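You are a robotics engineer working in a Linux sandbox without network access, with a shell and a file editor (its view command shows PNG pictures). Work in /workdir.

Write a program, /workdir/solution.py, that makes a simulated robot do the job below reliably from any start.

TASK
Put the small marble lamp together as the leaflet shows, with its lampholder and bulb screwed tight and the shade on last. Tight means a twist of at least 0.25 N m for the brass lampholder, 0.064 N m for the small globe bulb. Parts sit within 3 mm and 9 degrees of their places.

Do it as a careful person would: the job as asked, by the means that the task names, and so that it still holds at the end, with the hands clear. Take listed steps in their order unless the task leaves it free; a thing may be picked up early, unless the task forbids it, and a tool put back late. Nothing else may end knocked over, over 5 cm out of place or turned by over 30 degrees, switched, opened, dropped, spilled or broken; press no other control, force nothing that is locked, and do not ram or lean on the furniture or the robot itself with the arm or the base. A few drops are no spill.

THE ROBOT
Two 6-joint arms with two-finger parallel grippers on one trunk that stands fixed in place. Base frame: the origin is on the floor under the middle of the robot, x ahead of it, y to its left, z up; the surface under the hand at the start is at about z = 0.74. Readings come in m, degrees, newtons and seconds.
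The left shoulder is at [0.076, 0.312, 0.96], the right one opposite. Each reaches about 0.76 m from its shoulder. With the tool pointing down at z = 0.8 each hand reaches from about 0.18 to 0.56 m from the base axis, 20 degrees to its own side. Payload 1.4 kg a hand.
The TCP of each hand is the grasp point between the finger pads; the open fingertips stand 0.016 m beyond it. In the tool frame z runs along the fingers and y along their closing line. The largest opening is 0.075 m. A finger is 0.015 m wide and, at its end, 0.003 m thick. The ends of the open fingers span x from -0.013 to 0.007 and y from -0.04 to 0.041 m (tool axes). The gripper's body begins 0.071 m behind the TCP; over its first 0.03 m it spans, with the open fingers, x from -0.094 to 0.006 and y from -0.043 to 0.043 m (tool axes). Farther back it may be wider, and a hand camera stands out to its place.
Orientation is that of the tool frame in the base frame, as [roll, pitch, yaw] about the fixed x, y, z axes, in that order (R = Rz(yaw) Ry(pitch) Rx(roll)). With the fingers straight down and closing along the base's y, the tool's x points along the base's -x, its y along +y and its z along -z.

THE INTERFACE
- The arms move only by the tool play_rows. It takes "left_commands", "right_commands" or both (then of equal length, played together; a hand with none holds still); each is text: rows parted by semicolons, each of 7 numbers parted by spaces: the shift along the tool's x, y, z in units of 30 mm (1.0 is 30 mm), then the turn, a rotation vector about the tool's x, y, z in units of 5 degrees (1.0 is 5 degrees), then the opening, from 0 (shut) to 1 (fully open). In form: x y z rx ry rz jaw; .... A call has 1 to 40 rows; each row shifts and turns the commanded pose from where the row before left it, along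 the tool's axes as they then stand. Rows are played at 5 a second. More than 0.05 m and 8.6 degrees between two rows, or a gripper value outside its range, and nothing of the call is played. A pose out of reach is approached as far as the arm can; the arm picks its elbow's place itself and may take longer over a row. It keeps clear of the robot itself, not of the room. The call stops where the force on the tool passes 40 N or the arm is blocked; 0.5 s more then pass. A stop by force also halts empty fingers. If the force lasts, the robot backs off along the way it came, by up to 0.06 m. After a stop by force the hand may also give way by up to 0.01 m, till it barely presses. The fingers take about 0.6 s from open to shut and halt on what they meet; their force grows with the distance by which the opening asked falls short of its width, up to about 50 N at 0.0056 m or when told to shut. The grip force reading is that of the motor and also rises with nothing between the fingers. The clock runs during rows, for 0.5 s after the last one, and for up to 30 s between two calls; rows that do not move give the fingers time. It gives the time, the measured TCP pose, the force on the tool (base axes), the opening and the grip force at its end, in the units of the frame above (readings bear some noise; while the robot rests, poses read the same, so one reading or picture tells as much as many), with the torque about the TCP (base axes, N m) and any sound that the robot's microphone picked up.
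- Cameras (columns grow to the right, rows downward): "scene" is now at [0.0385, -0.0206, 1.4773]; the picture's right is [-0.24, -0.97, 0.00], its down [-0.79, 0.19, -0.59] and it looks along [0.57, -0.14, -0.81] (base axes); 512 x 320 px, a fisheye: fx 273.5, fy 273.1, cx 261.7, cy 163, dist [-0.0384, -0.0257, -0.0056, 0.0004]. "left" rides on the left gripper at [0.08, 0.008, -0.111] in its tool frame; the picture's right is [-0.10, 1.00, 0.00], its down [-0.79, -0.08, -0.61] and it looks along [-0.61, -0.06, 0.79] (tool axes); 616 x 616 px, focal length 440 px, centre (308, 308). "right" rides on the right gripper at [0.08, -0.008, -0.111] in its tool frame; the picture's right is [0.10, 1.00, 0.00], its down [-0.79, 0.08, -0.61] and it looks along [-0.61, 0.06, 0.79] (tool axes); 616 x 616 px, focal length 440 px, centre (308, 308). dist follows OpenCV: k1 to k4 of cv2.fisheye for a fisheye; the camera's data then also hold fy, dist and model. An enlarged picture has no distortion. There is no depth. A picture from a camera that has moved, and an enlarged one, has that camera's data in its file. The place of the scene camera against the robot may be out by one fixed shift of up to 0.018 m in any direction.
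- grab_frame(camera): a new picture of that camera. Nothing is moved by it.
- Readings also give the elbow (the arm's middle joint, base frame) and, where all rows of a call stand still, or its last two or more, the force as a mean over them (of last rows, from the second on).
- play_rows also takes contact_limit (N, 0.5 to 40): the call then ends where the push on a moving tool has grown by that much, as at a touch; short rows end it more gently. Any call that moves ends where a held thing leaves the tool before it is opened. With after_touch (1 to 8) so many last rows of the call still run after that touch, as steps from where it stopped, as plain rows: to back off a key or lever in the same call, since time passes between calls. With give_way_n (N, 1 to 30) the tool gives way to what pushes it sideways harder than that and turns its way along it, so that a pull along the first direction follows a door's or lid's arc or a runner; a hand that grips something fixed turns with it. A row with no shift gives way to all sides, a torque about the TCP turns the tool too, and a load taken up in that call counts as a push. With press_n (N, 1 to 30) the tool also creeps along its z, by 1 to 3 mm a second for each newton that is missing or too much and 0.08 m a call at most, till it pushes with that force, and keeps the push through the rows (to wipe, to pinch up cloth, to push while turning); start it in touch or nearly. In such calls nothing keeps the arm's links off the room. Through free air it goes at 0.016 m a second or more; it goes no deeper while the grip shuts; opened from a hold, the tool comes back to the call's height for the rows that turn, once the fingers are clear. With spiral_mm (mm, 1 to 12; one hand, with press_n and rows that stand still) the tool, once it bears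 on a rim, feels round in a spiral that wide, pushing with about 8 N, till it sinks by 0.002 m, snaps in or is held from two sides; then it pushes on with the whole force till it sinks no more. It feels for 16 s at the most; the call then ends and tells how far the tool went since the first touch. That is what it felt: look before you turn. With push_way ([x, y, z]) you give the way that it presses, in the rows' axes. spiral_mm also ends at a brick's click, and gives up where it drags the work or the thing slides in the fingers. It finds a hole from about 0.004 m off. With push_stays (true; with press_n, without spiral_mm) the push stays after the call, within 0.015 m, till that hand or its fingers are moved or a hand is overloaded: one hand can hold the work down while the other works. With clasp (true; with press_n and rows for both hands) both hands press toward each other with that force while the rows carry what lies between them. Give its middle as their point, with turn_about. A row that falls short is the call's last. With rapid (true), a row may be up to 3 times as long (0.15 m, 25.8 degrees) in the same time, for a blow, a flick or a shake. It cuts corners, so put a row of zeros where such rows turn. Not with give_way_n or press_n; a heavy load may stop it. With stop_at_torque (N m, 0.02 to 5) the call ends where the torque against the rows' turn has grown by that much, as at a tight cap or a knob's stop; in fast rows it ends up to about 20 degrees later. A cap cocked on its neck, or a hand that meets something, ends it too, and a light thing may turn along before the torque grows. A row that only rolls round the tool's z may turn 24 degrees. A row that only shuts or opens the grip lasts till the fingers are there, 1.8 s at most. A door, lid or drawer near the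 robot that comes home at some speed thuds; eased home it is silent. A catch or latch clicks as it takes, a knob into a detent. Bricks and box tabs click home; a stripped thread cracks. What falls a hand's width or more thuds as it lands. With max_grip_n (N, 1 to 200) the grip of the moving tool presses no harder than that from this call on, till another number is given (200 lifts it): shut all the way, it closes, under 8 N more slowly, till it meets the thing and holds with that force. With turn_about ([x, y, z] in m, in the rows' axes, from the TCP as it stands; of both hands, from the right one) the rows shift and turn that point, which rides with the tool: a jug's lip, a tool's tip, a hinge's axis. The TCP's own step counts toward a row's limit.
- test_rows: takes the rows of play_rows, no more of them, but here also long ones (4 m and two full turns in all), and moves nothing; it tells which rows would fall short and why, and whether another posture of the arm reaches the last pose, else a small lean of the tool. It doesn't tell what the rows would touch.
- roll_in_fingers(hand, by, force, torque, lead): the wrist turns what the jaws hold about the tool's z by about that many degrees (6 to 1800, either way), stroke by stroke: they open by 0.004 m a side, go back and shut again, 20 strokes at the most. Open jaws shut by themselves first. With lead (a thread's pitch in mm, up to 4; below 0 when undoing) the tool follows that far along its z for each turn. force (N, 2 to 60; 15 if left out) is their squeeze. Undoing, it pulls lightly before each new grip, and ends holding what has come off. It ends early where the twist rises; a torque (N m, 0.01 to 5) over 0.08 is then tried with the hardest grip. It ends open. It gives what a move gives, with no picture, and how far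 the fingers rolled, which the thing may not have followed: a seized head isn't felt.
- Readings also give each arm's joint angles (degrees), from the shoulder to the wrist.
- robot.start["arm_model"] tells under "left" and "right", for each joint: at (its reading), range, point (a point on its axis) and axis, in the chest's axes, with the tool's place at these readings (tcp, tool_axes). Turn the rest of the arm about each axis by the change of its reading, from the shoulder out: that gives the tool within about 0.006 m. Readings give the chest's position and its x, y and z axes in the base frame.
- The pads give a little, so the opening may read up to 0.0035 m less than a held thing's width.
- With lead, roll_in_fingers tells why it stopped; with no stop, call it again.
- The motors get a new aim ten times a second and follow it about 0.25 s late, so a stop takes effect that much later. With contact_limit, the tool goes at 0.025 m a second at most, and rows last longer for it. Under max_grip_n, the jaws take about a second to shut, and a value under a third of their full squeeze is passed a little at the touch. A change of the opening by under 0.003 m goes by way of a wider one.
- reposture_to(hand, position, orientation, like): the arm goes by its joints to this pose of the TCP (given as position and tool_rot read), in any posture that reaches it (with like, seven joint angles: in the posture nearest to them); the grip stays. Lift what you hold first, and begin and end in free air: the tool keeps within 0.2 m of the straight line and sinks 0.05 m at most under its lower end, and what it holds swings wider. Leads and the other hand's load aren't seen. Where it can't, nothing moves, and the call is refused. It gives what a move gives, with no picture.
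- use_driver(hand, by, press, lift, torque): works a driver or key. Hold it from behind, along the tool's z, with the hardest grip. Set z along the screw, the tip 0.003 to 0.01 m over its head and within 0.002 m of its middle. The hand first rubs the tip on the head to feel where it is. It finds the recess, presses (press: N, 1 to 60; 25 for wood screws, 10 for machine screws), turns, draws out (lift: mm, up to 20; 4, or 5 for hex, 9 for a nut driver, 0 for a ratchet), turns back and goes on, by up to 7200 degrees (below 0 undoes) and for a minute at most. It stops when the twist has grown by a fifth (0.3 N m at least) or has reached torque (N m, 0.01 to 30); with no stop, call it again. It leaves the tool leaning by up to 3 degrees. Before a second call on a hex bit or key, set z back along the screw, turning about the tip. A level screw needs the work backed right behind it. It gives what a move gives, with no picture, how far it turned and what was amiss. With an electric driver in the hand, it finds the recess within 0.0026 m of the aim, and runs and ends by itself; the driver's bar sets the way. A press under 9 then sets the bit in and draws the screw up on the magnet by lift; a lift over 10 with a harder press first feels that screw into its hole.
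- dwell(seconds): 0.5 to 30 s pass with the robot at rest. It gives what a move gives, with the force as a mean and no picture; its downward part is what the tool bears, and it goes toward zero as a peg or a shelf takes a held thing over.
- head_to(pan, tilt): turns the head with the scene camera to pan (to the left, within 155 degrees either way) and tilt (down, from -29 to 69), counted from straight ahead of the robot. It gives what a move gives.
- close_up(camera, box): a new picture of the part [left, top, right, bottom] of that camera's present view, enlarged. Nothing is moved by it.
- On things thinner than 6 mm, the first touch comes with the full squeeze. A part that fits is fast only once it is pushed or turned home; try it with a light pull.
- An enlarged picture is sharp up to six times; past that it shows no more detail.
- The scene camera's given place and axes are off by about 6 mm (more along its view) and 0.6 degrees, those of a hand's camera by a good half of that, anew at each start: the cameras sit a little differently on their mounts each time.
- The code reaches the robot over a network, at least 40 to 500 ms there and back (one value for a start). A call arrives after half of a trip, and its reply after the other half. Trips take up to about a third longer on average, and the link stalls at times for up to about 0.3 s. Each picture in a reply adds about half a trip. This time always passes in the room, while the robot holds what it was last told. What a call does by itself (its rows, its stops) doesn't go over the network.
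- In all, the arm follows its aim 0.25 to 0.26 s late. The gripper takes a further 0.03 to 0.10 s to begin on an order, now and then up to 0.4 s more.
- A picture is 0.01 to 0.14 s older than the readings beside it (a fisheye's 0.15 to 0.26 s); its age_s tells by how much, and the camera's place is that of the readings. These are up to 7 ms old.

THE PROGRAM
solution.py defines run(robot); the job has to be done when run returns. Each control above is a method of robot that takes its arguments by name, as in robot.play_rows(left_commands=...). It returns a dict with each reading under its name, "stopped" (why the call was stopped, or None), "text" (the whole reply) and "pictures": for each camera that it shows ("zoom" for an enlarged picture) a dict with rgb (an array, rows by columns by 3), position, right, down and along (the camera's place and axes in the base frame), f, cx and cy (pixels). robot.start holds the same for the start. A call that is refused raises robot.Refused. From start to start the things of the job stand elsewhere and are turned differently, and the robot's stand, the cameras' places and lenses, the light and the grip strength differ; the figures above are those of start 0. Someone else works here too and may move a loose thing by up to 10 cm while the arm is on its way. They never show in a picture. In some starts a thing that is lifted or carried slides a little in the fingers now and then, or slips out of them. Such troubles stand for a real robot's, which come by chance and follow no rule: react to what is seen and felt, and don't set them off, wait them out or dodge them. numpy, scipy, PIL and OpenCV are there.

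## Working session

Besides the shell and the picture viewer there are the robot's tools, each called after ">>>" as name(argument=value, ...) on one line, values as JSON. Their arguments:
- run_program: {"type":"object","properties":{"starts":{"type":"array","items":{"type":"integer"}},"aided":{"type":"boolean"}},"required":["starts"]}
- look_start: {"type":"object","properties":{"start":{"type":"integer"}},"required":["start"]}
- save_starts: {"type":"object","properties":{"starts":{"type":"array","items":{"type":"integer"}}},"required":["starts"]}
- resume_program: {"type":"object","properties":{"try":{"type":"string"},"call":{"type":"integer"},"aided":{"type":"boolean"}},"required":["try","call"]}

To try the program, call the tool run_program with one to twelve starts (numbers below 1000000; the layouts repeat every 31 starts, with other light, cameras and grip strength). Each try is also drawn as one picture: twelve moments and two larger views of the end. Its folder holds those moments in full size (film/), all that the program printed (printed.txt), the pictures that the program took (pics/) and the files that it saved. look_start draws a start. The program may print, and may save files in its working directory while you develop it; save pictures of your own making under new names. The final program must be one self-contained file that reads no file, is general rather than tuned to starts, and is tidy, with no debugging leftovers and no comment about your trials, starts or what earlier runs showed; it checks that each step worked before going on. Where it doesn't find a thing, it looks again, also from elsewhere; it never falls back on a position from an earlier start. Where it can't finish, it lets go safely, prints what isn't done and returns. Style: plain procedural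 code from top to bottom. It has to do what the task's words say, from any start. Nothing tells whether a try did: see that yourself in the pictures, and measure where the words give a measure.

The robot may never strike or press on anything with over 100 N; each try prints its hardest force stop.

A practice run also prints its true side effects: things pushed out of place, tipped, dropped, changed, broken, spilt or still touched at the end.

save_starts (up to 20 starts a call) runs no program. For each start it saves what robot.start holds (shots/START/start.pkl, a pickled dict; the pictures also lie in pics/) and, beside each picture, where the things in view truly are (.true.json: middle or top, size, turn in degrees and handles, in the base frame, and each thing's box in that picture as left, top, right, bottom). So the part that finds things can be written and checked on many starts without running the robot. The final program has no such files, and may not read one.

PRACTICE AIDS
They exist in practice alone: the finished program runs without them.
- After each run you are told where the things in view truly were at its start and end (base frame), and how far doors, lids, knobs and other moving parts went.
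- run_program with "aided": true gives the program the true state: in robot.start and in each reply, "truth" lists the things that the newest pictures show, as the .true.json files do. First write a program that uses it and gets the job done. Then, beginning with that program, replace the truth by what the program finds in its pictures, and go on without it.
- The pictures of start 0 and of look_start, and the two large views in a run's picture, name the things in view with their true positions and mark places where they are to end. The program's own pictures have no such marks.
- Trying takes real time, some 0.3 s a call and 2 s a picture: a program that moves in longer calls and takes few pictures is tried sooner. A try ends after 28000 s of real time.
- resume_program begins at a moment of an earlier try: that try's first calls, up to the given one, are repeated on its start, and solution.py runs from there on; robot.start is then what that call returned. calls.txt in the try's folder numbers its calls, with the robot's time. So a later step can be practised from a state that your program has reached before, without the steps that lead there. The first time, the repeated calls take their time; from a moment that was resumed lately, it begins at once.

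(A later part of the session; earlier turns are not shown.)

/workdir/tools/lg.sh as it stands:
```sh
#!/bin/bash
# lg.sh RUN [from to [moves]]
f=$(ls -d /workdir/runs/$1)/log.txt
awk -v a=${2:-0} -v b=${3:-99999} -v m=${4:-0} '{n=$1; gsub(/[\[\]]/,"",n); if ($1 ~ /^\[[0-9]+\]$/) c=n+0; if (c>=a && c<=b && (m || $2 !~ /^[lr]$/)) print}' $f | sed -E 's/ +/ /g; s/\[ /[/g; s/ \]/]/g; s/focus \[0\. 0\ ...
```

>>> run_program(starts=[186,187,188,189,190,191,192,193,194,196,197,198], aided=true)

```text
start 186: the program ran to its end; ended at 980 s after 614 calls; force stops 0; side effects: lamp band was dropped, not set down; lamp band was dropped, not set down; picture: runs/048_start186/film.png
truly, at the start (base frame, m): tall marble taper middle [0.612, 0.143, 0.77], turned 130.0 degrees; brass band middle [0.54, 0.315, 0.757], turned -90.0 degrees; brass band middle [0.54, 0.245, 0.757], turned -90.0 degrees; brass band middle [0.54, 0.175, 0.757], turned -90.0 degrees; green marble block middle [0.685, 0.233, 0.747], turned 110.0 degrees; green marble block middle [0.332, 0.318, 0.747], turned -158.0 degrees; flared marble block middle [0.301, -0.144, 0.765], turned -124.0 degrees; small linen lampshade middle [0.532, -0.312, 0.785], turned -80.0 degrees; brass lampholder middle [0.552, -0.157, 0.759], turned 78.0 degrees; small globe bulb middle [0.351, -0.49, 0.772], turned 176.0 degrees
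truly, at the end (base frame, m): tall marble taper middle [0.614, 0.141, 0.77], turned 134.0 degrees; brass band middle [0.313, 0.123, 0.742], turned 60.0 degrees; brass band middle [0.269, -0.001, 0.742], turned 136.0 degrees; brass band middle [0.54, 0.167, 0.757], turned -88.0 degrees; green marble block middle [0.685, 0.233, 0.747], turned 110.0 degrees; green marble block middle [0.394, -0.196, 0.747], turned -116.0 degrees; flared marble block middle [0.301, -0.144, 0.765], turned -124.0 degrees; small linen lampshade middle [0.532, -0.312, 0.785], turned -80.0 degrees; brass lampholder middle [0.552, -0.157, 0.759], turned 78.0 degrees; small globe bulb middle [0.351, -0.49, 0.772], turned 176.0 degrees

start 187: the program ran to its end; ended at 1532 s after 788 calls; force stops 0; side effects: lamp band was dropped, not set down; lamp band was dropped, not set down; picture: runs/048_start187/film.png
truly, at the start (base frame, m): tall marble taper middle [0.423, 0.469, 0.77], turned 144.0 degrees; brass band middle [0.49, 0.365, 0.757], turned -90.0 degrees; brass band middle [0.49, 0.295, 0.757], turned -90.0 degrees; brass band middle [0.49, 0.225, 0.757], turned -90.0 degrees; green marble block middle [0.252, 0.089, 0.747], turned 93.0 degrees; green marble block middle [0.609, 0.276, 0.747], turned -12.0 degrees; flared marble block middle [0.261, -0.001, 0.765], turned 99.0 degrees; small linen lampshade middle [0.612, -0.254, 0.785], turned 98.0 degrees; brass lampholder middle [0.242, -0.243, 0.759], turned -146.0 degrees; small globe bulb middle [0.315, -0.094, 0.772], turned 22.0 degrees; marble lamp foot middle [0.405, 0.02, 0.835], turned -90.0 degrees
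truly, at the end (base frame, m):

start 188: the program ran to its end; ended at 1090 s after 740 calls; force stops 2, the hardest at 40 N; side effects: lamp band was dropped, not set down; lamp band was dropped, not set down; lamp band was dropped, not set down; picture: runs/048_start188/film.png
truly, at the start (base frame, m): tall marble taper middle [0.481, 0.138, 0.77], turned 177.0 degrees; brass band middle [0.44, 0.415, 0.757], turned -90.0 degrees; brass band middle [0.44, 0.345, 0.757], turned -90.0 degrees; brass band middle [0.44, 0.275, 0.757], turned -90.0 degrees; green marble block middle [0.347, 0.279, 0.747], turned -68.0 degrees; flared marble block middle [0.281, -0.109, 0.765], turned -50.0 degrees; small linen lampshade middle [0.499, -0.317, 0.785], turned -65.0 degrees; brass lampholder middle [0.402, -0.098, 0.759], turned 101.0 degrees; small globe bulb middle [0.229, -0.225, 0.772], turned 150.0 degrees; marble lamp foot middle [0.355, 0.07, 0.835], turned -90.0 degrees; leaflet middle [0.661, 0.055, 0.873], turned -90.0 degrees
truly, at the end (base frame, m): brass band middle [0.4, 0.306, 0.75], turned -99.0 degrees; brass band middle [0.357, -0.195, 0.742], turned -135.0 degrees; green marble block middle [0.266, 0.005, 0.747], turned -94.0 degrees; green marble block middle [0.311, 0.2, 0.758], turned 90.0 degrees; small linen lampshade middle [0.499, -0.317, 0.785], turned -65.0 degrees; marble lamp foot middle [0.355, 0.07, 0.835], turned -90.0 degrees; leaflet middle [0.661, 0.055, 0.873], turned -90.0 degrees
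LOST band

start 189: the program ran to its end; ended at 935 s after 568 calls; force stops 0; side effects: none; picture: runs/048_start189/film.png
truly, at the start (base frame, m): tall marble taper middle [0.47, 0.381, 0.77], turned 87.0 degrees; brass band middle [0.49, 0.265, 0.757], turned -90.0 degrees; brass band middle [0.49, 0.195, 0.757], turned -90.0 degrees; brass band middle [0.49, 0.125, 0.757], turned -90.0 degrees; green marble block middle [0.533, 0.001, 0.747], turned 178.0 degrees; green marble block middle [0.32, 0.282, 0.747], turned -22.0 degrees; flared marble block middle [0.276, -0.105, 0.765], turned 40.0 degrees; small linen lampshade middle [0.465, -0.344, 0.785], turned -112.0 degrees; brass lampholder middle [0.265, -0.368, 0.759], turned 21.0 degrees; small globe bulb middle [0.253, -0.45, 0.772], turned 62.0 degrees; marble lamp foot middle [0.405, -0.08, 0.835], turned -90.0 degrees; leaflet middle [0.699, -0.165, 0.873], turned -90.0 degrees
truly, at the end (base frame, m): tall marble taper middle [0.47, 0.381, 0.77], turned 87.0 degrees; brass band middle [0.358, 0.116, 0.742], turned -130.0 degrees; brass band middle [0.273, 0.038, 0.742], turned 165.0 degrees; brass band middle [0.352, 0.12, 0.747], turned -135.0 degrees; green marble block middle [0.533, 0.001, 0.747], turned 178.0 degrees; green marble block middle [0.271, 0.198, 0.758], turned -180.0 degrees; flared marble block middle [0.276, -0.105, 0.765], turned 40.0 degrees; small linen lampshade middle [0.465, -0.344, 0.785], turned -112.0 degrees; brass lampholder middle [0.265, -0.368, 0.759], turned 21.0 degrees; small globe bulb middle [0.253, -0.45, 0.772], turned 62.0 degrees; model shelf middle [0.355, 0.905, 0.757], turned 0.0 degrees

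start 190: the program ran to its end; ended at 1449 s after 894 calls; force stops 0; side effects: lamp band was dropped, not set down; lamp band was dropped, not set down; picture: runs/048_start190/film.png
truly, at the start (base frame, m): tall marble taper middle [0.346, 0.059, 0.77], turned 69.0 degrees; brass band middle [0.44, 0.265, 0.757], turned -90.0 degrees; brass band middle [0.44, 0.195, 0.757], turned -90.0 degrees; brass band middle [0.44, 0.125, 0.757], turned -90.0 degrees; green marble block middle [0.328, 0.244, 0.747], turned -40.0 degrees; green marble block middle [0.303, 0.17, 0.747], turned -29.0 degrees; flared marble block middle [0.281, -0.31, 0.765], turned -69.0 degrees; small linen lampshade middle [0.434, -0.281, 0.785], turned -32.0 degrees; brass lampholder middle [0.263, -0.218, 0.759], turned 64.0 degrees; small globe bulb middle [0.53, -0.456, 0.772], turned -118.0 degrees; marble lamp foot middle [0.355, -0.08, 0.835], turned -90.0 degrees; leaflet middle [0.67, 0.019, 0.873], turned -87.0 degrees
truly, at the end (base frame, m): tall marble taper middle [0.346, 0.059, 0.77], turned 69.0 degrees; brass band middle [0.557, 0.321, 0.742], turned 150.0 degrees; brass band middle [0.518, -0.128, 0.742], turned 105.0 degrees; brass band middle [0.439, 0.08, 0.746], turned 90.0 degrees; green marble block middle [0.309, 0.28, 0.747], turned 106.0 degrees; green marble block middle [0.303, 0.17, 0.747], turned -29.0 degrees; flared marble block middle [0.281, -0.31, 0.765], turned -69.0 degrees; small linen lampshade middle [0.434, -0.281, 0.785], turned -32.0 degrees; brass lampholder middle [0.263, -0.218, 0.759], turned 64.0 degrees; small globe bulb middle [0.53, -0.456, 0.772], turned -118.0 degrees; model shelf middle [0.305, 0.905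, 0.757], turned 0.0 degrees

start 191: the program ran to its end; ended at 1233 s after 717 calls; force stops 0; side effects: lamp band was dropped, not set down; picture: runs/048_start191/film.png
truly, at the start (base frame, m): tall marble taper middle [0.347, 0.367, 0.77], turned 157.0 degrees; brass band middle [0.49, 0.265, 0.757], turned -90.0 degrees; brass band middle [0.49, 0.195, 0.757], turned -90.0 degrees; brass band middle [0.49, 0.125, 0.757], turned -90.0 degrees; green marble block middle [0.311, 0.239, 0.747], turned -43.0 degrees; green marble block middle [0.387, 0.208, 0.747], turned 82.0 degrees; flared marble block middle [0.331, 0.095, 0.765], turned -38.0 degrees; small linen lampshade middle [0.465, -0.253, 0.785], turned -90.0 degrees; brass lampholder middle [0.257, -0.051, 0.759], turned 175.0 degrees; marble lamp foot middle [0.405, -0.08, 0.835], turned -90.0 degrees
truly, at the end (base frame, m):

start 192: the program ran to its end; ended at 1182 s after 765 calls; force stops 0; side effects: lamp band was dropped, not set down; lamp band was dropped, not set down; picture: runs/048_start192/film.png
truly, at the start (base frame, m): tall marble taper middle [0.312, 0.083, 0.77], turned -75.0 degrees; brass band middle [0.49, 0.215, 0.757], turned -90.0 degrees; brass band middle [0.49, 0.145, 0.757], turned -90.0 degrees; brass band middle [0.49, 0.075, 0.757], turned -90.0 degrees; green marble block middle [0.241, -0.13, 0.747], turned -14.0 degrees; green marble block middle [0.346, 0.297, 0.747], turned -91.0 degrees; flared marble block middle [0.285, -0.299, 0.765], turned -1.0 degrees; small linen lampshade middle [0.528, -0.433, 0.785], turned -56.0 degrees; brass lampholder middle [0.474, -0.249, 0.759], turned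 -109.0 degrees; small globe bulb middle [0.357, -0.376, 0.772], turned -104.0 degrees; marble lamp foot middle [0.405, -0.13, 0.835], turned -90.0 degrees; leaflet middle [0.701, -0.098, 0.873], turned -88.0 degrees
truly, at the end (base frame, m):

start 193: the program ran to its end; ended at 1353 s after 878 calls; force stops 0; side effects: lamp band was dropped, not set down; lamp band was dropped, not set down; picture: runs/048_start193/film.png
truly, at the start (base frame, m): tall marble taper middle [0.346, 0.366, 0.77], turned 23.0 degrees; brass band middle [0.54, 0.365, 0.757], turned -90.0 degrees; brass band middle [0.54, 0.295, 0.757], turned -90.0 degrees; brass band middle [0.54, 0.225, 0.757], turned -90.0 degrees; green marble block middle [0.399, 0.21, 0.747], turned 102.0 degrees; green marble block middle [0.45, 0.346, 0.747], turned 168.0 degrees; flared marble block middle [0.326, 0.17, 0.765], turned -46.0 degrees; small linen lampshade middle [0.476, -0.218, 0.785], turned 93.0 degrees; brass lampholder middle [0.331, -0.05, 0.759], turned -4.0 degrees; small globe bulb middle [0.314, -0.17, 0.772], turned -56.0 degrees; marble lamp foot middle [0.455, 0.02, 0.835], turned -90.0 degrees
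truly, at the end (base frame, m): tall marble taper middle [0.346, 0.366, 0.77], turned 23.0 degrees; brass band middle [0.54, 0.332, 0.748], turned 87.0 degrees; brass band middle [0.277, 0.031, 0.742], turned 15.0 degrees; brass band middle [0.277, -0.333, 0.742], turned 105.0 degrees; green marble block middle [0.399, 0.21, 0.747], turned 102.0 degrees; green marble block middle [0.272, 0.282, 0.747], turned -164.0 degrees; flared marble block middle [0.326, 0.17, 0.765], turned -46.0 degrees; small linen lampshade middle [0.476, -0.218, 0.785], turned 93.0 degrees; brass lampholder middle [0.331, -0.05, 0.759], turned -4.0 degrees; small globe bulb middle [0.314, -0.17, 0.772], turned -56.0 degrees

start 194: the program ran to its end; ended at 851 s after 607 calls; force stops 0; side effects: none; picture: runs/048_start194/film.png
truly, at the start (base frame, m): tall marble taper middle [0.329, 0.054, 0.77], turned -63.0 degrees; brass band middle [0.54, 0.315, 0.757], turned -90.0 degrees; brass band middle [0.54, 0.175, 0.757], turned -90.0 degrees; green marble block middle [0.45, 0.119, 0.747], turned -141.0 degrees; green marble block middle [0.317, 0.16, 0.747], turned 4.0 degrees; flared marble block middle [0.489, -0.159, 0.765], turned 68.0 degrees; small linen lampshade middle [0.474, -0.317, 0.785], turned 40.0 degrees; brass lampholder middle [0.314, -0.201, 0.759], turned 89.0 degrees; small globe bulb middle [0.286, -0.413, 0.772], turned 170.0 degrees; marble lamp foot middle [0.455, -0.03, 0.835], turned -90.0 degrees
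truly, at the end (base frame, m):

start 196: the program ran to its end; ended at 1306 s after 763 calls; force stops 0; side effects: lamp slice is still touched; lamp band was dropped, not set down; picture: runs/048_start196/film.png
truly, at the start (base frame, m): tall marble taper middle [0.263, 0.313, 0.77], turned -132.0 degrees; brass band middle [0.49, 0.315, 0.757], turned -90.0 degrees; brass band middle [0.49, 0.245, 0.757], turned -90.0 degrees; brass band middle [0.49, 0.175, 0.757], turned -90.0 degrees; green marble block middle [0.387, 0.22, 0.747], turned -102.0 degrees; green marble block middle [0.284, 0.229, 0.747], turned 97.0 degrees; flared marble block middle [0.273, 0.018, 0.765], turned 124.0 degrees; small linen lampshade middle [0.567, -0.385, 0.785], turned -165.0 degrees; brass lampholder middle [0.329, -0.188, 0.759], turned 41.0 degrees; small globe bulb middle [0.262, -0.101, 0.772], turned 48.0 degrees; marble lamp foot middle [0.405, -0.03, 0.835], turned -90.0 degrees
truly, at the end (base frame, m): tall marble taper middle [0.263, 0.313, 0.77], turned -132.0 degrees; brass band middle [0.49, 0.315, 0.757], turned -90.0 degrees; brass band middle [0.312, -0.429, 0.742], turned -86.0 degrees; brass band middle [0.361, 0.112, 0.742], turned -31.0 degrees; green marble block middle [0.173, 0.554, 0.966], turned 49.0 degrees; green marble block middle [0.284, 0.229, 0.747], turned 97.0 degrees; flared marble block middle [0.273, 0.018, 0.765], turned 124.0 degrees; small linen lampshade middle [0.567, -0.385, 0.785], turned -165.0 degrees; brass lampholder middle [0.329, -0.188, 0.759], turned 41.0 degrees; small globe bulb middle [0.262, -0.101, 0.772], turned 48.0 degrees
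LOST band

start 197: the program ran to its end; ended at 882 s after 594 calls; force stops 0; side effects: lamp slice is still touched; lamp band was dropped, not set down; picture: runs/048_start197/film.png
truly, at the start (base frame, m): tall marble taper middle [0.278, -0.011, 0.77], turned -151.0 degrees; brass band middle [0.49, 0.265, 0.757], turned -90.0 degrees; brass band middle [0.49, 0.195, 0.757], turned -90.0 degrees; brass band middle [0.49, 0.125, 0.757], turned -90.0 degrees; green marble block middle [0.517, 0.012, 0.747], turned -166.0 degrees; green marble block middle [0.247, 0.143, 0.747], turned 159.0 degrees; flared marble block middle [0.364, 0.058, 0.765], turned -8.0 degrees; small linen lampshade middle [0.531, -0.497, 0.785], turned 91.0 degrees; brass lampholder middle [0.255, -0.219, 0.759], turned -101.0 degrees; small globe bulb middle [0.496, -0.212, 0.772], turned -25.0 degrees; marble lamp foot middle [0.405, -0.08, 0.835], turned -90.0 degrees
truly, at the end (base frame, m): tall marble taper middle [0.278, -0.011, 0.77], turned -151.0 degrees; brass band middle [0.355, 0.197, 0.742], turned 105.0 degrees; brass band middle [0.354, -0.277, 0.742], turned -45.0 degrees; brass band middle [0.49, 0.143, 0.755], turned -90.0 degrees; green marble block middle [0.517, 0.012, 0.747], turned -166.0 degrees; flared marble block middle [0.364, 0.058, 0.765], turned -8.0 degrees; small linen lampshade middle [0.531, -0.497, 0.785], turned 91.0 degrees; brass lampholder middle [0.255, -0.219, 0.759], turned -101.0 degrees; small globe bulb middle [0.496, -0.212, 0.772], turned -25.0 degrees; model shelf middle [0.355, 0.905, 0.757], turned 0.0 degrees
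LOST green

start 198: the program ran to its end; ended at 875 s after 522 calls; force stops 0; side effects: none; picture: runs/048_start198/film.png
truly, at the start (base frame, m): tall marble taper middle [0.256, 0.083, 0.77], turned -83.0 degrees; brass band middle [0.49, 0.265, 0.757], turned -90.0 degrees; brass band middle [0.49, 0.195, 0.757], turned -90.0 degrees; brass band middle [0.49, 0.125, 0.757], turned -90.0 degrees; green marble block middle [0.35, 0.353, 0.747], turned -151.0 degrees; green marble block middle [0.275, -0.015, 0.747], turned -143.0 degrees; flared marble block middle [0.592, -0.049, 0.765], turned -91.0 degrees; small linen lampshade middle [0.502, -0.418, 0.785], turned 44.0 degrees; brass lampholder middle [0.559, -0.152, 0.759], turned -43.0 degrees; small globe bulb middle [0.356, -0.336, 0.772], turned 99.0 degrees; marble lamp foot middle [0.405, -0.08, 0.835], turned -90.0 degrees
truly, at the end (base frame, m): 
LOST band
```

```bash
cd /workdir; for s in 186 187 188 189 190 191 192 193 194 196 197 198; do echo "== $s $(grep -c 'OK' runs/048_start$s/log.txt) ok"; grep -E "NO DROP|OK.* [2-9]|LOST|attempt|Error" runs/048_start$s/log.txt | cut -c1-130; done
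```

```text
== 186 7 ok
[260] attempt: there is no free place for the green
[524] NO DROP the right arm stopped: stopped in row 3 (right hand): the held thing left the tool; the commanded pose is now the me
== 187 8 ok
[61] attempt: no hand can take the band
[70] attempt: no hand can take the band
[90] attempt: no hand can take the band
[156] OK band 4
== 188 7 ok
[84] attempt: there is no free place for the green
[509] attempt: the left arm stopped: stopped in row 1 (left hand): the force on the tool passed its limit at 40 N (the readings ar
[532] attempt: the left hand touches something
[602] OK band 3
[606] attempt: the left hand touches something
[645] attempt: the left hand touches something
[666] attempt: the left arm stopped: stopped in row 1 (left hand): the force on the tool passed its limit at 40 N (the readings ar
[699] attempt: the left hand touches something
[713] attempt: the right arm stopped: out of reach
[727] attempt: the right arm stopped: out of reach
[728] attempt: the right arm stopped: out of reach
[729] attempt: the right arm stopped: out of reach
[729] LOST band
[730] attempt: the right arm stopped: out of reach
[731] attempt: the right arm stopped: out of reach
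== 189 5 ok
[59] attempt: no hand can take the band
[68] attempt: no hand can take the band
[90] attempt: no hand can take the band
[114] attempt: the band isn't where it should be
[142] attempt: the band isn't where it should be
[186] OK band 6
[443] NO DROP the hand can't get down to the green
[542] NO DROP the band isn't where it should be
[557] NO DROP the band isn't where it should be
== 190 8 ok
[147] attempt: the left arm stopped: stopped in row 2 (left hand): the held thing left the tool; the commanded pose is now the mea
[174] attempt: the band isn't where it should be
[219] OK band 3
[368] attempt: the left arm has no free way
[415] OK green 2
[711] attempt: no hand can take the band
[732] attempt: the band isn't where it should be
[770] attempt: the band isn't between the fingers
[790] attempt: the band isn't where it should be
[816] attempt: the band isn't where it should be
[870] OK band 6
== 191 8 ok
[189] attempt: there is no free place for the band
[371] attempt: no hand can take the band
[380] attempt: no hand can take the band
[461] OK band 3
== 192 8 ok
[706] attempt: the left arm stopped: stopped in row 1 (left hand): the held thing left the tool; the commanded pose is now the mea
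[742] OK band 2
== 193 8 ok
[396] attempt: the hand can't get down to the band
[419] attempt: the hand can't get down to the band
[462] attempt: the left hand touches something
[488] attempt: the right hand touches something
[556] OK band 5
[615] attempt: no hand can take the band
[632] attempt: no hand can take the band
[658] attempt: no hand can take the band
[695] OK band 4
== 194 8 ok
[87] attempt: there is no free place for the green
[532] attempt: there is no free place for the band
== 196 7 ok
[477] attempt: there is no free place for the band
[521] attempt: the right arm stopped: stopped in row 3 (right hand): the held thing left the tool; the commanded pose is now the m
[549] attempt: the right arm stopped: stopped in row 1 (right hand): the held thing left the tool; the commanded pose is now the m
[575] attempt: no hand can take the band
[599] attempt: the right hand touches something
[623] attempt: the right hand touches something
[657] attempt: the band isn't where it should be
[680] attempt: the right hand touches something
[680] LOST band
[750] attempt: there is no free place for the green
== 197 5 ok
[158] attempt: the left hand touches something
[199] OK band 2
[331] attempt: no hand can take the green
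[340] attempt: no hand can take the green
[362] attempt: no hand can take the green
[374] attempt: no hand can take the green
[383] attempt: no hand can take the green
[405] attempt: no hand can take the green
[417] attempt: no hand can take the green
[417] LOST green
[486] attempt: there is no free place for the band
== 198 4 ok
[287] attempt: no hand can take the band
[302] attempt: the band isn't where it should be
[342] attempt: the band isn't in sight
[360] attempt: the band isn't where it should be
[373] attempt: no hand can take the band
[409] attempt: the band isn't in sight
[421] attempt: no hand can take the band
[421] LOST band
[512] NO DROP the green isn't where it should be
```

```bash
cd /workdir; F='\] (leaflet|foot|shade|holder|ring|taper|bulb|flared|spokes|survey|attempt|tray|green)'; tools/lg.sh 048_start188 480 535 1 | grep -vE "$F" | cut -c1-190 ; echo;  tools/lg.sh 048_start188 706 730 1 | grep -vE "$F" | cut -c1-250
```

```text
[480] l t705 n2 true [307.8 282.7 757.2] yaw -74.8 lag [-0.8 -0.3 0.2 -0.1 0. -0.2] F [-0.4 0.4 0.7] T [-0.03 -0.03 -0.08] Tz -0.01 o 37.0 g 26.4 {max_grip_n: 30}
[481] l t706 n3 true [306.4 281.8 797.4] yaw -74.9 lag [-1.4 -1. 0.3 -0. 0.2 -0.] F [-0.1 -0.4 0.1] T [0.06 -0. 0.03] Tz 0.04 o 37.0 g 26.5 
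[482] l t709 n13 true [401.9 363.5 900.9] yaw -75.0 lag [0.1 -2.5 1.9 -0.4 -0.5 -0.2] F [-0. -0.6 0.3] T [0.05 -0.07 0.04] Tz -0.01 o 37.0 g 26.5 
[482] DROP band [405. 355.7 883.7] yaw -74.9 lean 0.4 mode 0.24
[483] !! play_rows None heard: thud
[483] l t710 n2 true [401.6 364.5 901.8] yaw -75.0 lag [-0.2 -1.5 2.8 -0.4 -0.5 -0.2] F [-0.4 0.1 1.1] T [-0.01 -0.08 -0.05] Tz 0.05 o 44.8 g 0.1 
[484] l t713 n2 true [402.3 364.9 901.8] yaw -74.9 lag [0.5 -1.1 2.8 -0.4 -0.3 -0.1] F [-0.2 0.2 1.2] T [-0.03 -0. -0.08] Tz -0.01 o 0.1 g 30.4 
[485] l t714 n2 true [401.5 364.4 901.9] yaw -75.1 lag [-0.8 -0.5 0. -0.2 -0.1 -0.2] F [-0.4 0.2 0.1] T [-0.06 -0.06 -0.09] Tz 0.01 o 59.9 g 0.1 
[486] l t720 n24 true [171. 560.8 982.4] yaw 49.7 lag [0.7 1.2 2.4 -0.1 -0.1 -0.3] F [-0.2 -0. 1.6] T [-0.13 0.03 -0.08] Tz -0.02 o 59.9 g 0.0 
[487] l t721 n4 true [169.4 560.6 980.3] yaw 50.0 lag [-0.9 1. 0.3 -0.1 0.1 0.] F [-0.7 0.3 0.3] T [-0.08 -0.08 -0.06] Tz 0.0 o 59.9 g 0.1 
[488] l t722 n4 true [170.6 559.5 981.2] yaw 50.0 lag [0.3 -0.1 1.2 -0.1 -0.3 -0.] F [-0.3 -0.1 0.7] T [-0.05 -0.06 -0.03] Tz -0.01 o 59.9 g 0.0 
[489] ** MOVED brass band [0.401 0.355 0.751] -172.0 25
[497] band [358.5 -195.2 740.] yaw -45.1 lean 0.0 0.60 TRUE yaw -135.0 tilt 0 z [0.74 0.745] diff [1.5 -0.2 0.5]
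[497] band [511.9 -1.7 740.] yaw 15.0 lean 0.0 0.54 TRUE yaw -75.0 tilt 180 z [0.74 0.745] diff [-1.1 0.3 0.5]
[497] band [401.5 356.4 748.] yaw -172.8 lean 25.0 0.57 TRUE yaw -172.0 tilt 25 z [0.74 0.762] diff [-0.6 1.3 -0.7]
[497] ==== step 1 band
[498] l t733 n24 true [393. 362.4 802.2] yaw -82.6 lag [-0.5 -0.7 -0.9 -0.1 0.5 0.1] F [0.6 -0.6 -0.7] T [0.05 0.05 0.08] Tz 0.02 o 59.9 g 0.1 
[499] look left band True [band 0.60/15 band 0.00/0 band 0.79/126] tool [0.5 -0.5 -1. -0.1 0.1 -0.1] focus [-1.1 0. 0. -0.2] TRUE yaw -172.0 tilt 25 z [0.74 0.762] diff [-1.6 1.3 -0.7]
[500] askew False [400.4 355.9 748.1] yaw -174.0 lean 25.2 TRUE yaw -172.0 tilt 25 z [0.74 0.762] diff [-1.6 0.9 -0.6]
[501] look left band True [band 0.47/15 band 0.00/0 band 0.89/127] tool [-0. -0. -0. -0. 0. -0.] focus [0.1 -0.2 -0. -0.] TRUE yaw -172.0 tilt 25 z [0.74 0.762] diff [-1.5 0.7 -0.6]
[502] l t738 n1 true [393.8 364.2 789.1] yaw -80.9 lag [0.7 0.1 0.3 -0.8 1.6 1.8] F [0.7 -0.7 -0.4] T [0.12 0.03 0.16] Tz 0.03 o 59.9 g 0.0 
[503] l t738 n1 true [392.4 363.3 787.9] yaw -80.8 lag [0.4 -0.1 0.3 -1.6 3.1 3.3] F [0.5 -0.7 -0.4] T [0.16 0.03 0.1] Tz -0.01 o 59.9 g 0.1 
[504] l t739 n1 true [392.5 363.4 788.4] yaw -80.6 lag [0.4 0. 0.7 -2.7 4.5 4.6] F [0.1 -0.3 0.3] T [0.09 0.07 -0.02] Tz -0.02 o 59.9 g 0.1 
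[505] l t740 n1 true [392.1 363.1 787.6] yaw -80.6 lag [-0.1 -0.3 0.3 -3.7 6. 5.8] F [-0.2 0. 0.5] T [0.04 0.11 -0.13] Tz 0.02 o 59.9 g 0.0 
[506] l t741 n1 true [393.3 363.5 788.] yaw -80.6 lag [0.8 0.1 0.4 -4.3 6.6 6.6] F [-0.2 0.3 0.5] T [-0.01 0.1 -0.21] Tz -0.01 o 59.9 g 0.0 
[507] l t742 n1 true [392.8 364.7 787.7] yaw -80.7 lag [0.4 1.3 0.1 -4.8 7.4 7.5] F [-0.8 1.1 0.8] T [-0.08 0.04 -0.3] Tz 0.04 o 59.9 g 0.0 
[508] l t742 n1 true [391.9 363.4 777.] yaw -80.9 lag [-0.1 0.8 1.5 -5.5 8.4 8.3] F [-1.7 1.3 2.1] T [-0.03 0.07 -0.39] Tz -0.02 o 59.9 g 0.0 
[509] !! play_rows stopped in row 1 left hand: the force on the tool passed its limit at 40 N the readings are from after the stop; the commanded pose is now the measured one stops so far: 1
[509] l t744 n1 true [392.2 363.8 768.3] yaw -80.6 lag [0. -0. 0. 0. 0. 0.] F [-0. 0. 0.] T [-0. 0. -0.] Tz -0.01 o 59.9 g 0.1 
[509] TROUBLE the left arm stopped: stopped in row 1 left hand: the force on the tool passed its limit at 40 N the readings are from after the stop; the commanded pose is now the measured on
[510] !! play_rows None stops so far: 1 the hardest at 40 N
[510] l t744 n2 true [391.2 362.2 794.5] yaw -80.5 lag [-0.9 -1.7 -2.1 -0.2 0.2 0.1] F [1.2 -1.1 -2.] T [0.03 -0.06 0.19] Tz -0.03 o 59.9 g 0.0 
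[511] !! play_rows None stops so far: 1 the hardest at 40 N
[511] l t750 n24 true [171.4 560.3 978.5] yaw 49.6 lag [1.7 -0.1 -2.1 -0. 0.2 -0.4] F [1.3 0. -1.4] T [0.09 0.19 0.02] Tz 0.0 o 59.9 g 0.0 
[512] !! play_rows None stops so far: 1 the hardest at 40 N
[512] l t752 n4 true [170.7 560.7 979.1] yaw 50.1 lag [1. 0.3 -1.6 -0.2 0.2 0.] F [0.9 0.1 -0.9] T [0.02 0.15 0.06] Tz -0.01 o 59.9 g 0.2 
[513] !! play_rows None stops so far: 1 the hardest at 40 N
[513] l t753 n4 true [171.1 558.5 980.] yaw 50.2 lag [1.4 -1.9 -0.6 0.1 -0.1 0.1] F [1.4 -0.7 -0.6] T [0.2 0.18 0.13] Tz 0.05 o 59.9 g 0.0 
[522] band [358.5 -195.2 740.] yaw -45.1 lean 0.0 0.60 TRUE yaw -135.0 tilt 0 z [0.74 0.745] diff [1.5 -0.2 0.5]
[522] band [511.9 -1.7 740.] yaw 15.0 lean 0.0 0.54 TRUE yaw -75.0 tilt 180 z [0.74 0.745] diff [-1.1 0.3 0.5]
[522] band [400.5 355.7 748.1] yaw -174.0 lean 25.2 0.57 TRUE yaw -172.0 tilt 25 z [0.74 0.762] diff [-1.5 0.7 -0.6]
[522] ==== step 1 band
[523] !! play_rows None stops so far: 1 the hardest at 40 N
[523] l t762 n26 true [393.2 349.8 802.9] yaw 97.2 lag [-1. 1.9 -0.7 -0. 0.3 -0.] F [0.7 1.9 -1.2] T [-0.17 0.02 -0.21] Tz 0.04 o 59.9 g 0.0 
[524] look left band True [band 0.90/124] tool [0.1 -0.2 0.1 -0.1 -0.1 0.] focus [-0.3 1.2 0. -0.1] TRUE yaw -172.0 tilt 25 z [0.74 0.762] diff [-1.9 1.9 -0.6]
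[525] askew False [400.2 356.9 748.2] yaw -174.1 lean 25.2 TRUE yaw -172.0 tilt 25 z [0.74 0.762] diff [-1.9 1.9 -0.6]
[526] look left band True [band 0.90/124] tool [-0.1 0.2 0. -0. -0. -0.] focus [-0. 0. -0. -0.1] TRUE yaw -172.0 tilt 25 z [0.74 0.762] diff [-1.9 1.9 -0.6]
[527] !! play_rows None stops so far: 1 the hardest at 40 N
[527] l t763 n1 true [394.5 348.8 790.6] yaw 97.3 lag [-0.3 1.4 1.4 -0.2 0.2 0.1] F [-0.4 1.1 0.9] T [-0.25 0.08 -0.1] Tz 0.03 o 59.9 g 0.0 
[528] !! play_rows None stops so far: 1 the hardest at 40 N
[528] l t764 n1 true [393.6 348.8 788.7] yaw 96.9 lag [-0.7 1. 1.4 0. 0.2 0.1] F [-0.7 0.4 1.3] T [-0.14 0.04 -0.07] Tz 0.0 o 59.9 g 0.0 
[529] !! play_rows None stops so far: 1 the hardest at 40 N
[529] l t765 n1 true [394.5 347.4 776.8] yaw 96.8 lag [0.1 -0.7 1.4 0.1 -0.1 -0.] F [-1.1 -1.1 1.9] T [0.04 0.01 0.06] Tz -0.02 o 59.9 g 0.1 
[530] !! play_rows None stops so far: 1 the hardest at 40 N
[530] l t766 n1 true [394.4 349.2 769.5] yaw 96.5 lag [0.3 -0. 4.9 0.5 -0.3 -0.3] F [-2.4 -0.8 4.7] T [-0.12 -0.03 -0.2] Tz 0.1 o 59.8 g 0.1 
[531] !! play_rows None stops so far: 1 the hardest at 40 N
[531] l t766 n1 true [394.4 349.1 769.2] yaw 96.5 lag [0.6 -0.3 8.1 0.9 -0.4 -0.5] F [-4.1 -1.9 8.] T [-0.14 -0.01 -0.2] Tz 0.07 o 59.8 g 0.1 
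[532] look left band True [band 0.91/116] tool [0.4 -0.4 0.5 0.3 0.1 -0.] focus [-0.3 1.5 0. 0.3] TRUE yaw -172.0 tilt 25 z [0.74 0.762] diff [-2.2 3.5 -0.6]
[532] TROUBLE the left hand touches something [assemble fit_part take settle]
[533] !! play_rows None stops so far: 1 the hardest at 40 N
[533] l t768 n2 true [391.4 349.8 788.4] yaw 97.0 lag [-2.6 1. -0.2 0.3 0.3 -0.1] F [-0.6 0.5 0.4] T [-0.04 -0.08 -0.16] Tz -0.01 o 60.0 g 0.1 
[534] !! play_rows None stops so far: 1 the hardest at 40 N
[534] l t774 n26 true [168.4 560.5 979.1] yaw 50.0 lag [-1.3 0.2 -0.4 0.2 -0. -0.] F [-0.7 0.2 -0.3] T [0.01 -0.12 -0.04] Tz 0.01 o 60.0 g 0.1 
[535] !! play_rows None stops so far: 1 the hardest at 40 N
[535] l t776 n4 true [167.3 559.7 980.] yaw 49.8 lag [-2.5 -0.6 0.4 -0.2 0.3 -0.2] F [-1.4 0.1 0.6] T [-0.07 -0.16 -0.12] Tz -0.01 o 60.0 g 0.1 

[712] band [399.5 307.5 748.] yaw 170.2 lean 25.0 0.59 TRUE yaw -99.0 tilt 24 z [0.74 0.76] diff [-1.6 1.7 0.2]
[712] band [512.2 -2. 740.] yaw 14.9 lean 0.0 0.68 TRUE yaw -75.0 tilt 180 z [0.74 0.745] diff [-0.8 0. 0.5]
[712] band [356.9 -193.9 740.] yaw -45.0 lean 0.0 0.64 TRUE yaw -135.0 tilt 0 z [0.74 0.745] diff [-0.1 1.1 0.5]
[712] ==== step 1 band
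[713] !! play_rows None right hand out of reach approached as far as the arm can: row 34 row 34: the arm is stretched; short by 0.024 m and 3.0 degrees | stops so far: 2 the hardest at 40 N
[713] r t1059 n50 true [560. 47.1 962.3] yaw 76.5 lag [-0. 0. 0. 0. 0. 0.] F [-0. 0. -0.] T [-0. 0. 0.] Tz -0.01 o 59.9 g 0.0 
[713] TROUBLE the right arm stopped: out of reach [assemble fit_part take reach_for travel move]
[714] !! play_rows None stops so far: 2 the hardest at 40 N
[714] r t1067 n37 true [173.8 -564.3 986.5] yaw -49.5 lag [4. -4.2 6.4 -0.5 0.5 0.4] F [2.3 0.5 3.9] T [0.17 0.64 -0.08] Tz 0.02 o 59.9 g 0.0 
[715] !! play_rows None stops so far: 2 the hardest at 40 N
[715] r t1068 n4 true [173. -563. 987.4] yaw -49.7 lag [3.2 -2.9 7.4 -0.2 0.4 0.2] F [1.6 0.7 4.8] T [0.22 0.53 -0.06] Tz -0.02 o 59.9 g 0.1 
[716] !! play_rows None stops so far: 2 the hardest at 40 N
[716] r t1070 n4 true [172.5 -564.7 988.1] yaw -49.8 lag [2.8 -4.5 8. -0.7 0.8 0.2] F [2. 0.7 5.] T [0.18 0.68 -0.11] Tz -0.04 o 59.9 g 0.0 
[725] band [399.5 307.5 748.] yaw 170.2 lean 25.0 0.59 TRUE yaw -99.0 tilt 24 z [0.74 0.76] diff [-1.6 1.7 0.2]
[725] band [512.2 -2. 740.] yaw 14.9 lean 0.0 0.68 TRUE yaw -75.0 tilt 180 z [0.74 0.745] diff [-0.8 0. 0.5]
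[725] band [356.9 -193.9 740.] yaw -45.0 lean 0.0 0.64 TRUE yaw -135.0 tilt 0 z [0.74 0.745] diff [-0.1 1.1 0.5]
[725] ==== step 1 band
[726] !! play_rows None stops so far: 2 the hardest at 40 N
[727] !! play_rows None right hand out of reach approached as far as the arm can: row 6 row 6: the arm is stretched; short by 0.011 m and 1.0 degrees | stops so far: 2 the hardest at 40 N
[727] r t1083 n48 true [419.8 279.5 836.5] yaw 75.9 lag [-0. 0. 0. 0. 0. 0.] F [-0. 0. -0.] T [-0. 0. 0.] Tz 0.03 o 59.9 g 0.1 
[727] TROUBLE the right arm stopped: out of reach [assemble fit_part take reach_for travel move]
[728] !! play_rows None right hand out of reach approached as far as the arm can: row 3 row 3: the arm is stretched; short by 0.009 m and 0.0 degrees | stops so far: 2 the hardest at 40 N
[728] r t1084 n51 true [417.1 277.3 839.1] yaw 76.0 lag [0. -0. 0. 0. 0. 0.] F [-0. 0. -0.] T [-0. 0. 0.] Tz 0.02 o 59.9 g 0.0 
[728] TROUBLE the right arm stopped: out of reach [assemble back_off park travel move]
[729] !! play_rows None right hand out of reach approached as far as the arm can: row 3 row 3: the arm is stretched; short by 0.012 m and 0.0 degrees | stops so far: 2 the hardest at 40 N
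[729] r t1086 n51 true [417.2 277. 850.9] yaw 76.0 lag [0. 0. 0. 0. 0. 0.] F [-0. 0. -0.] T [-0. 0. 0.] Tz -0.01 o 59.9 g 0.1 
[729] TROUBLE the right arm stopped: out of reach [assemble back_off park travel move]
[729] LOST band
[730] !! play_rows None right hand out of reach approached as far as the arm can: row 3 row 3: the arm is stretched; short by 0.011 m and 0.0 degrees | stops so far: 2 the hardest at 40 N
[730] r t1087 n50 true [415.7 275. 862.4] yaw 75.8 lag [-0. -0. 0. 0. 0. 0.] F [-0. 0. -0.] T [-0. 0. 0.] Tz 0.0 o 59.9 g 0.0 
```

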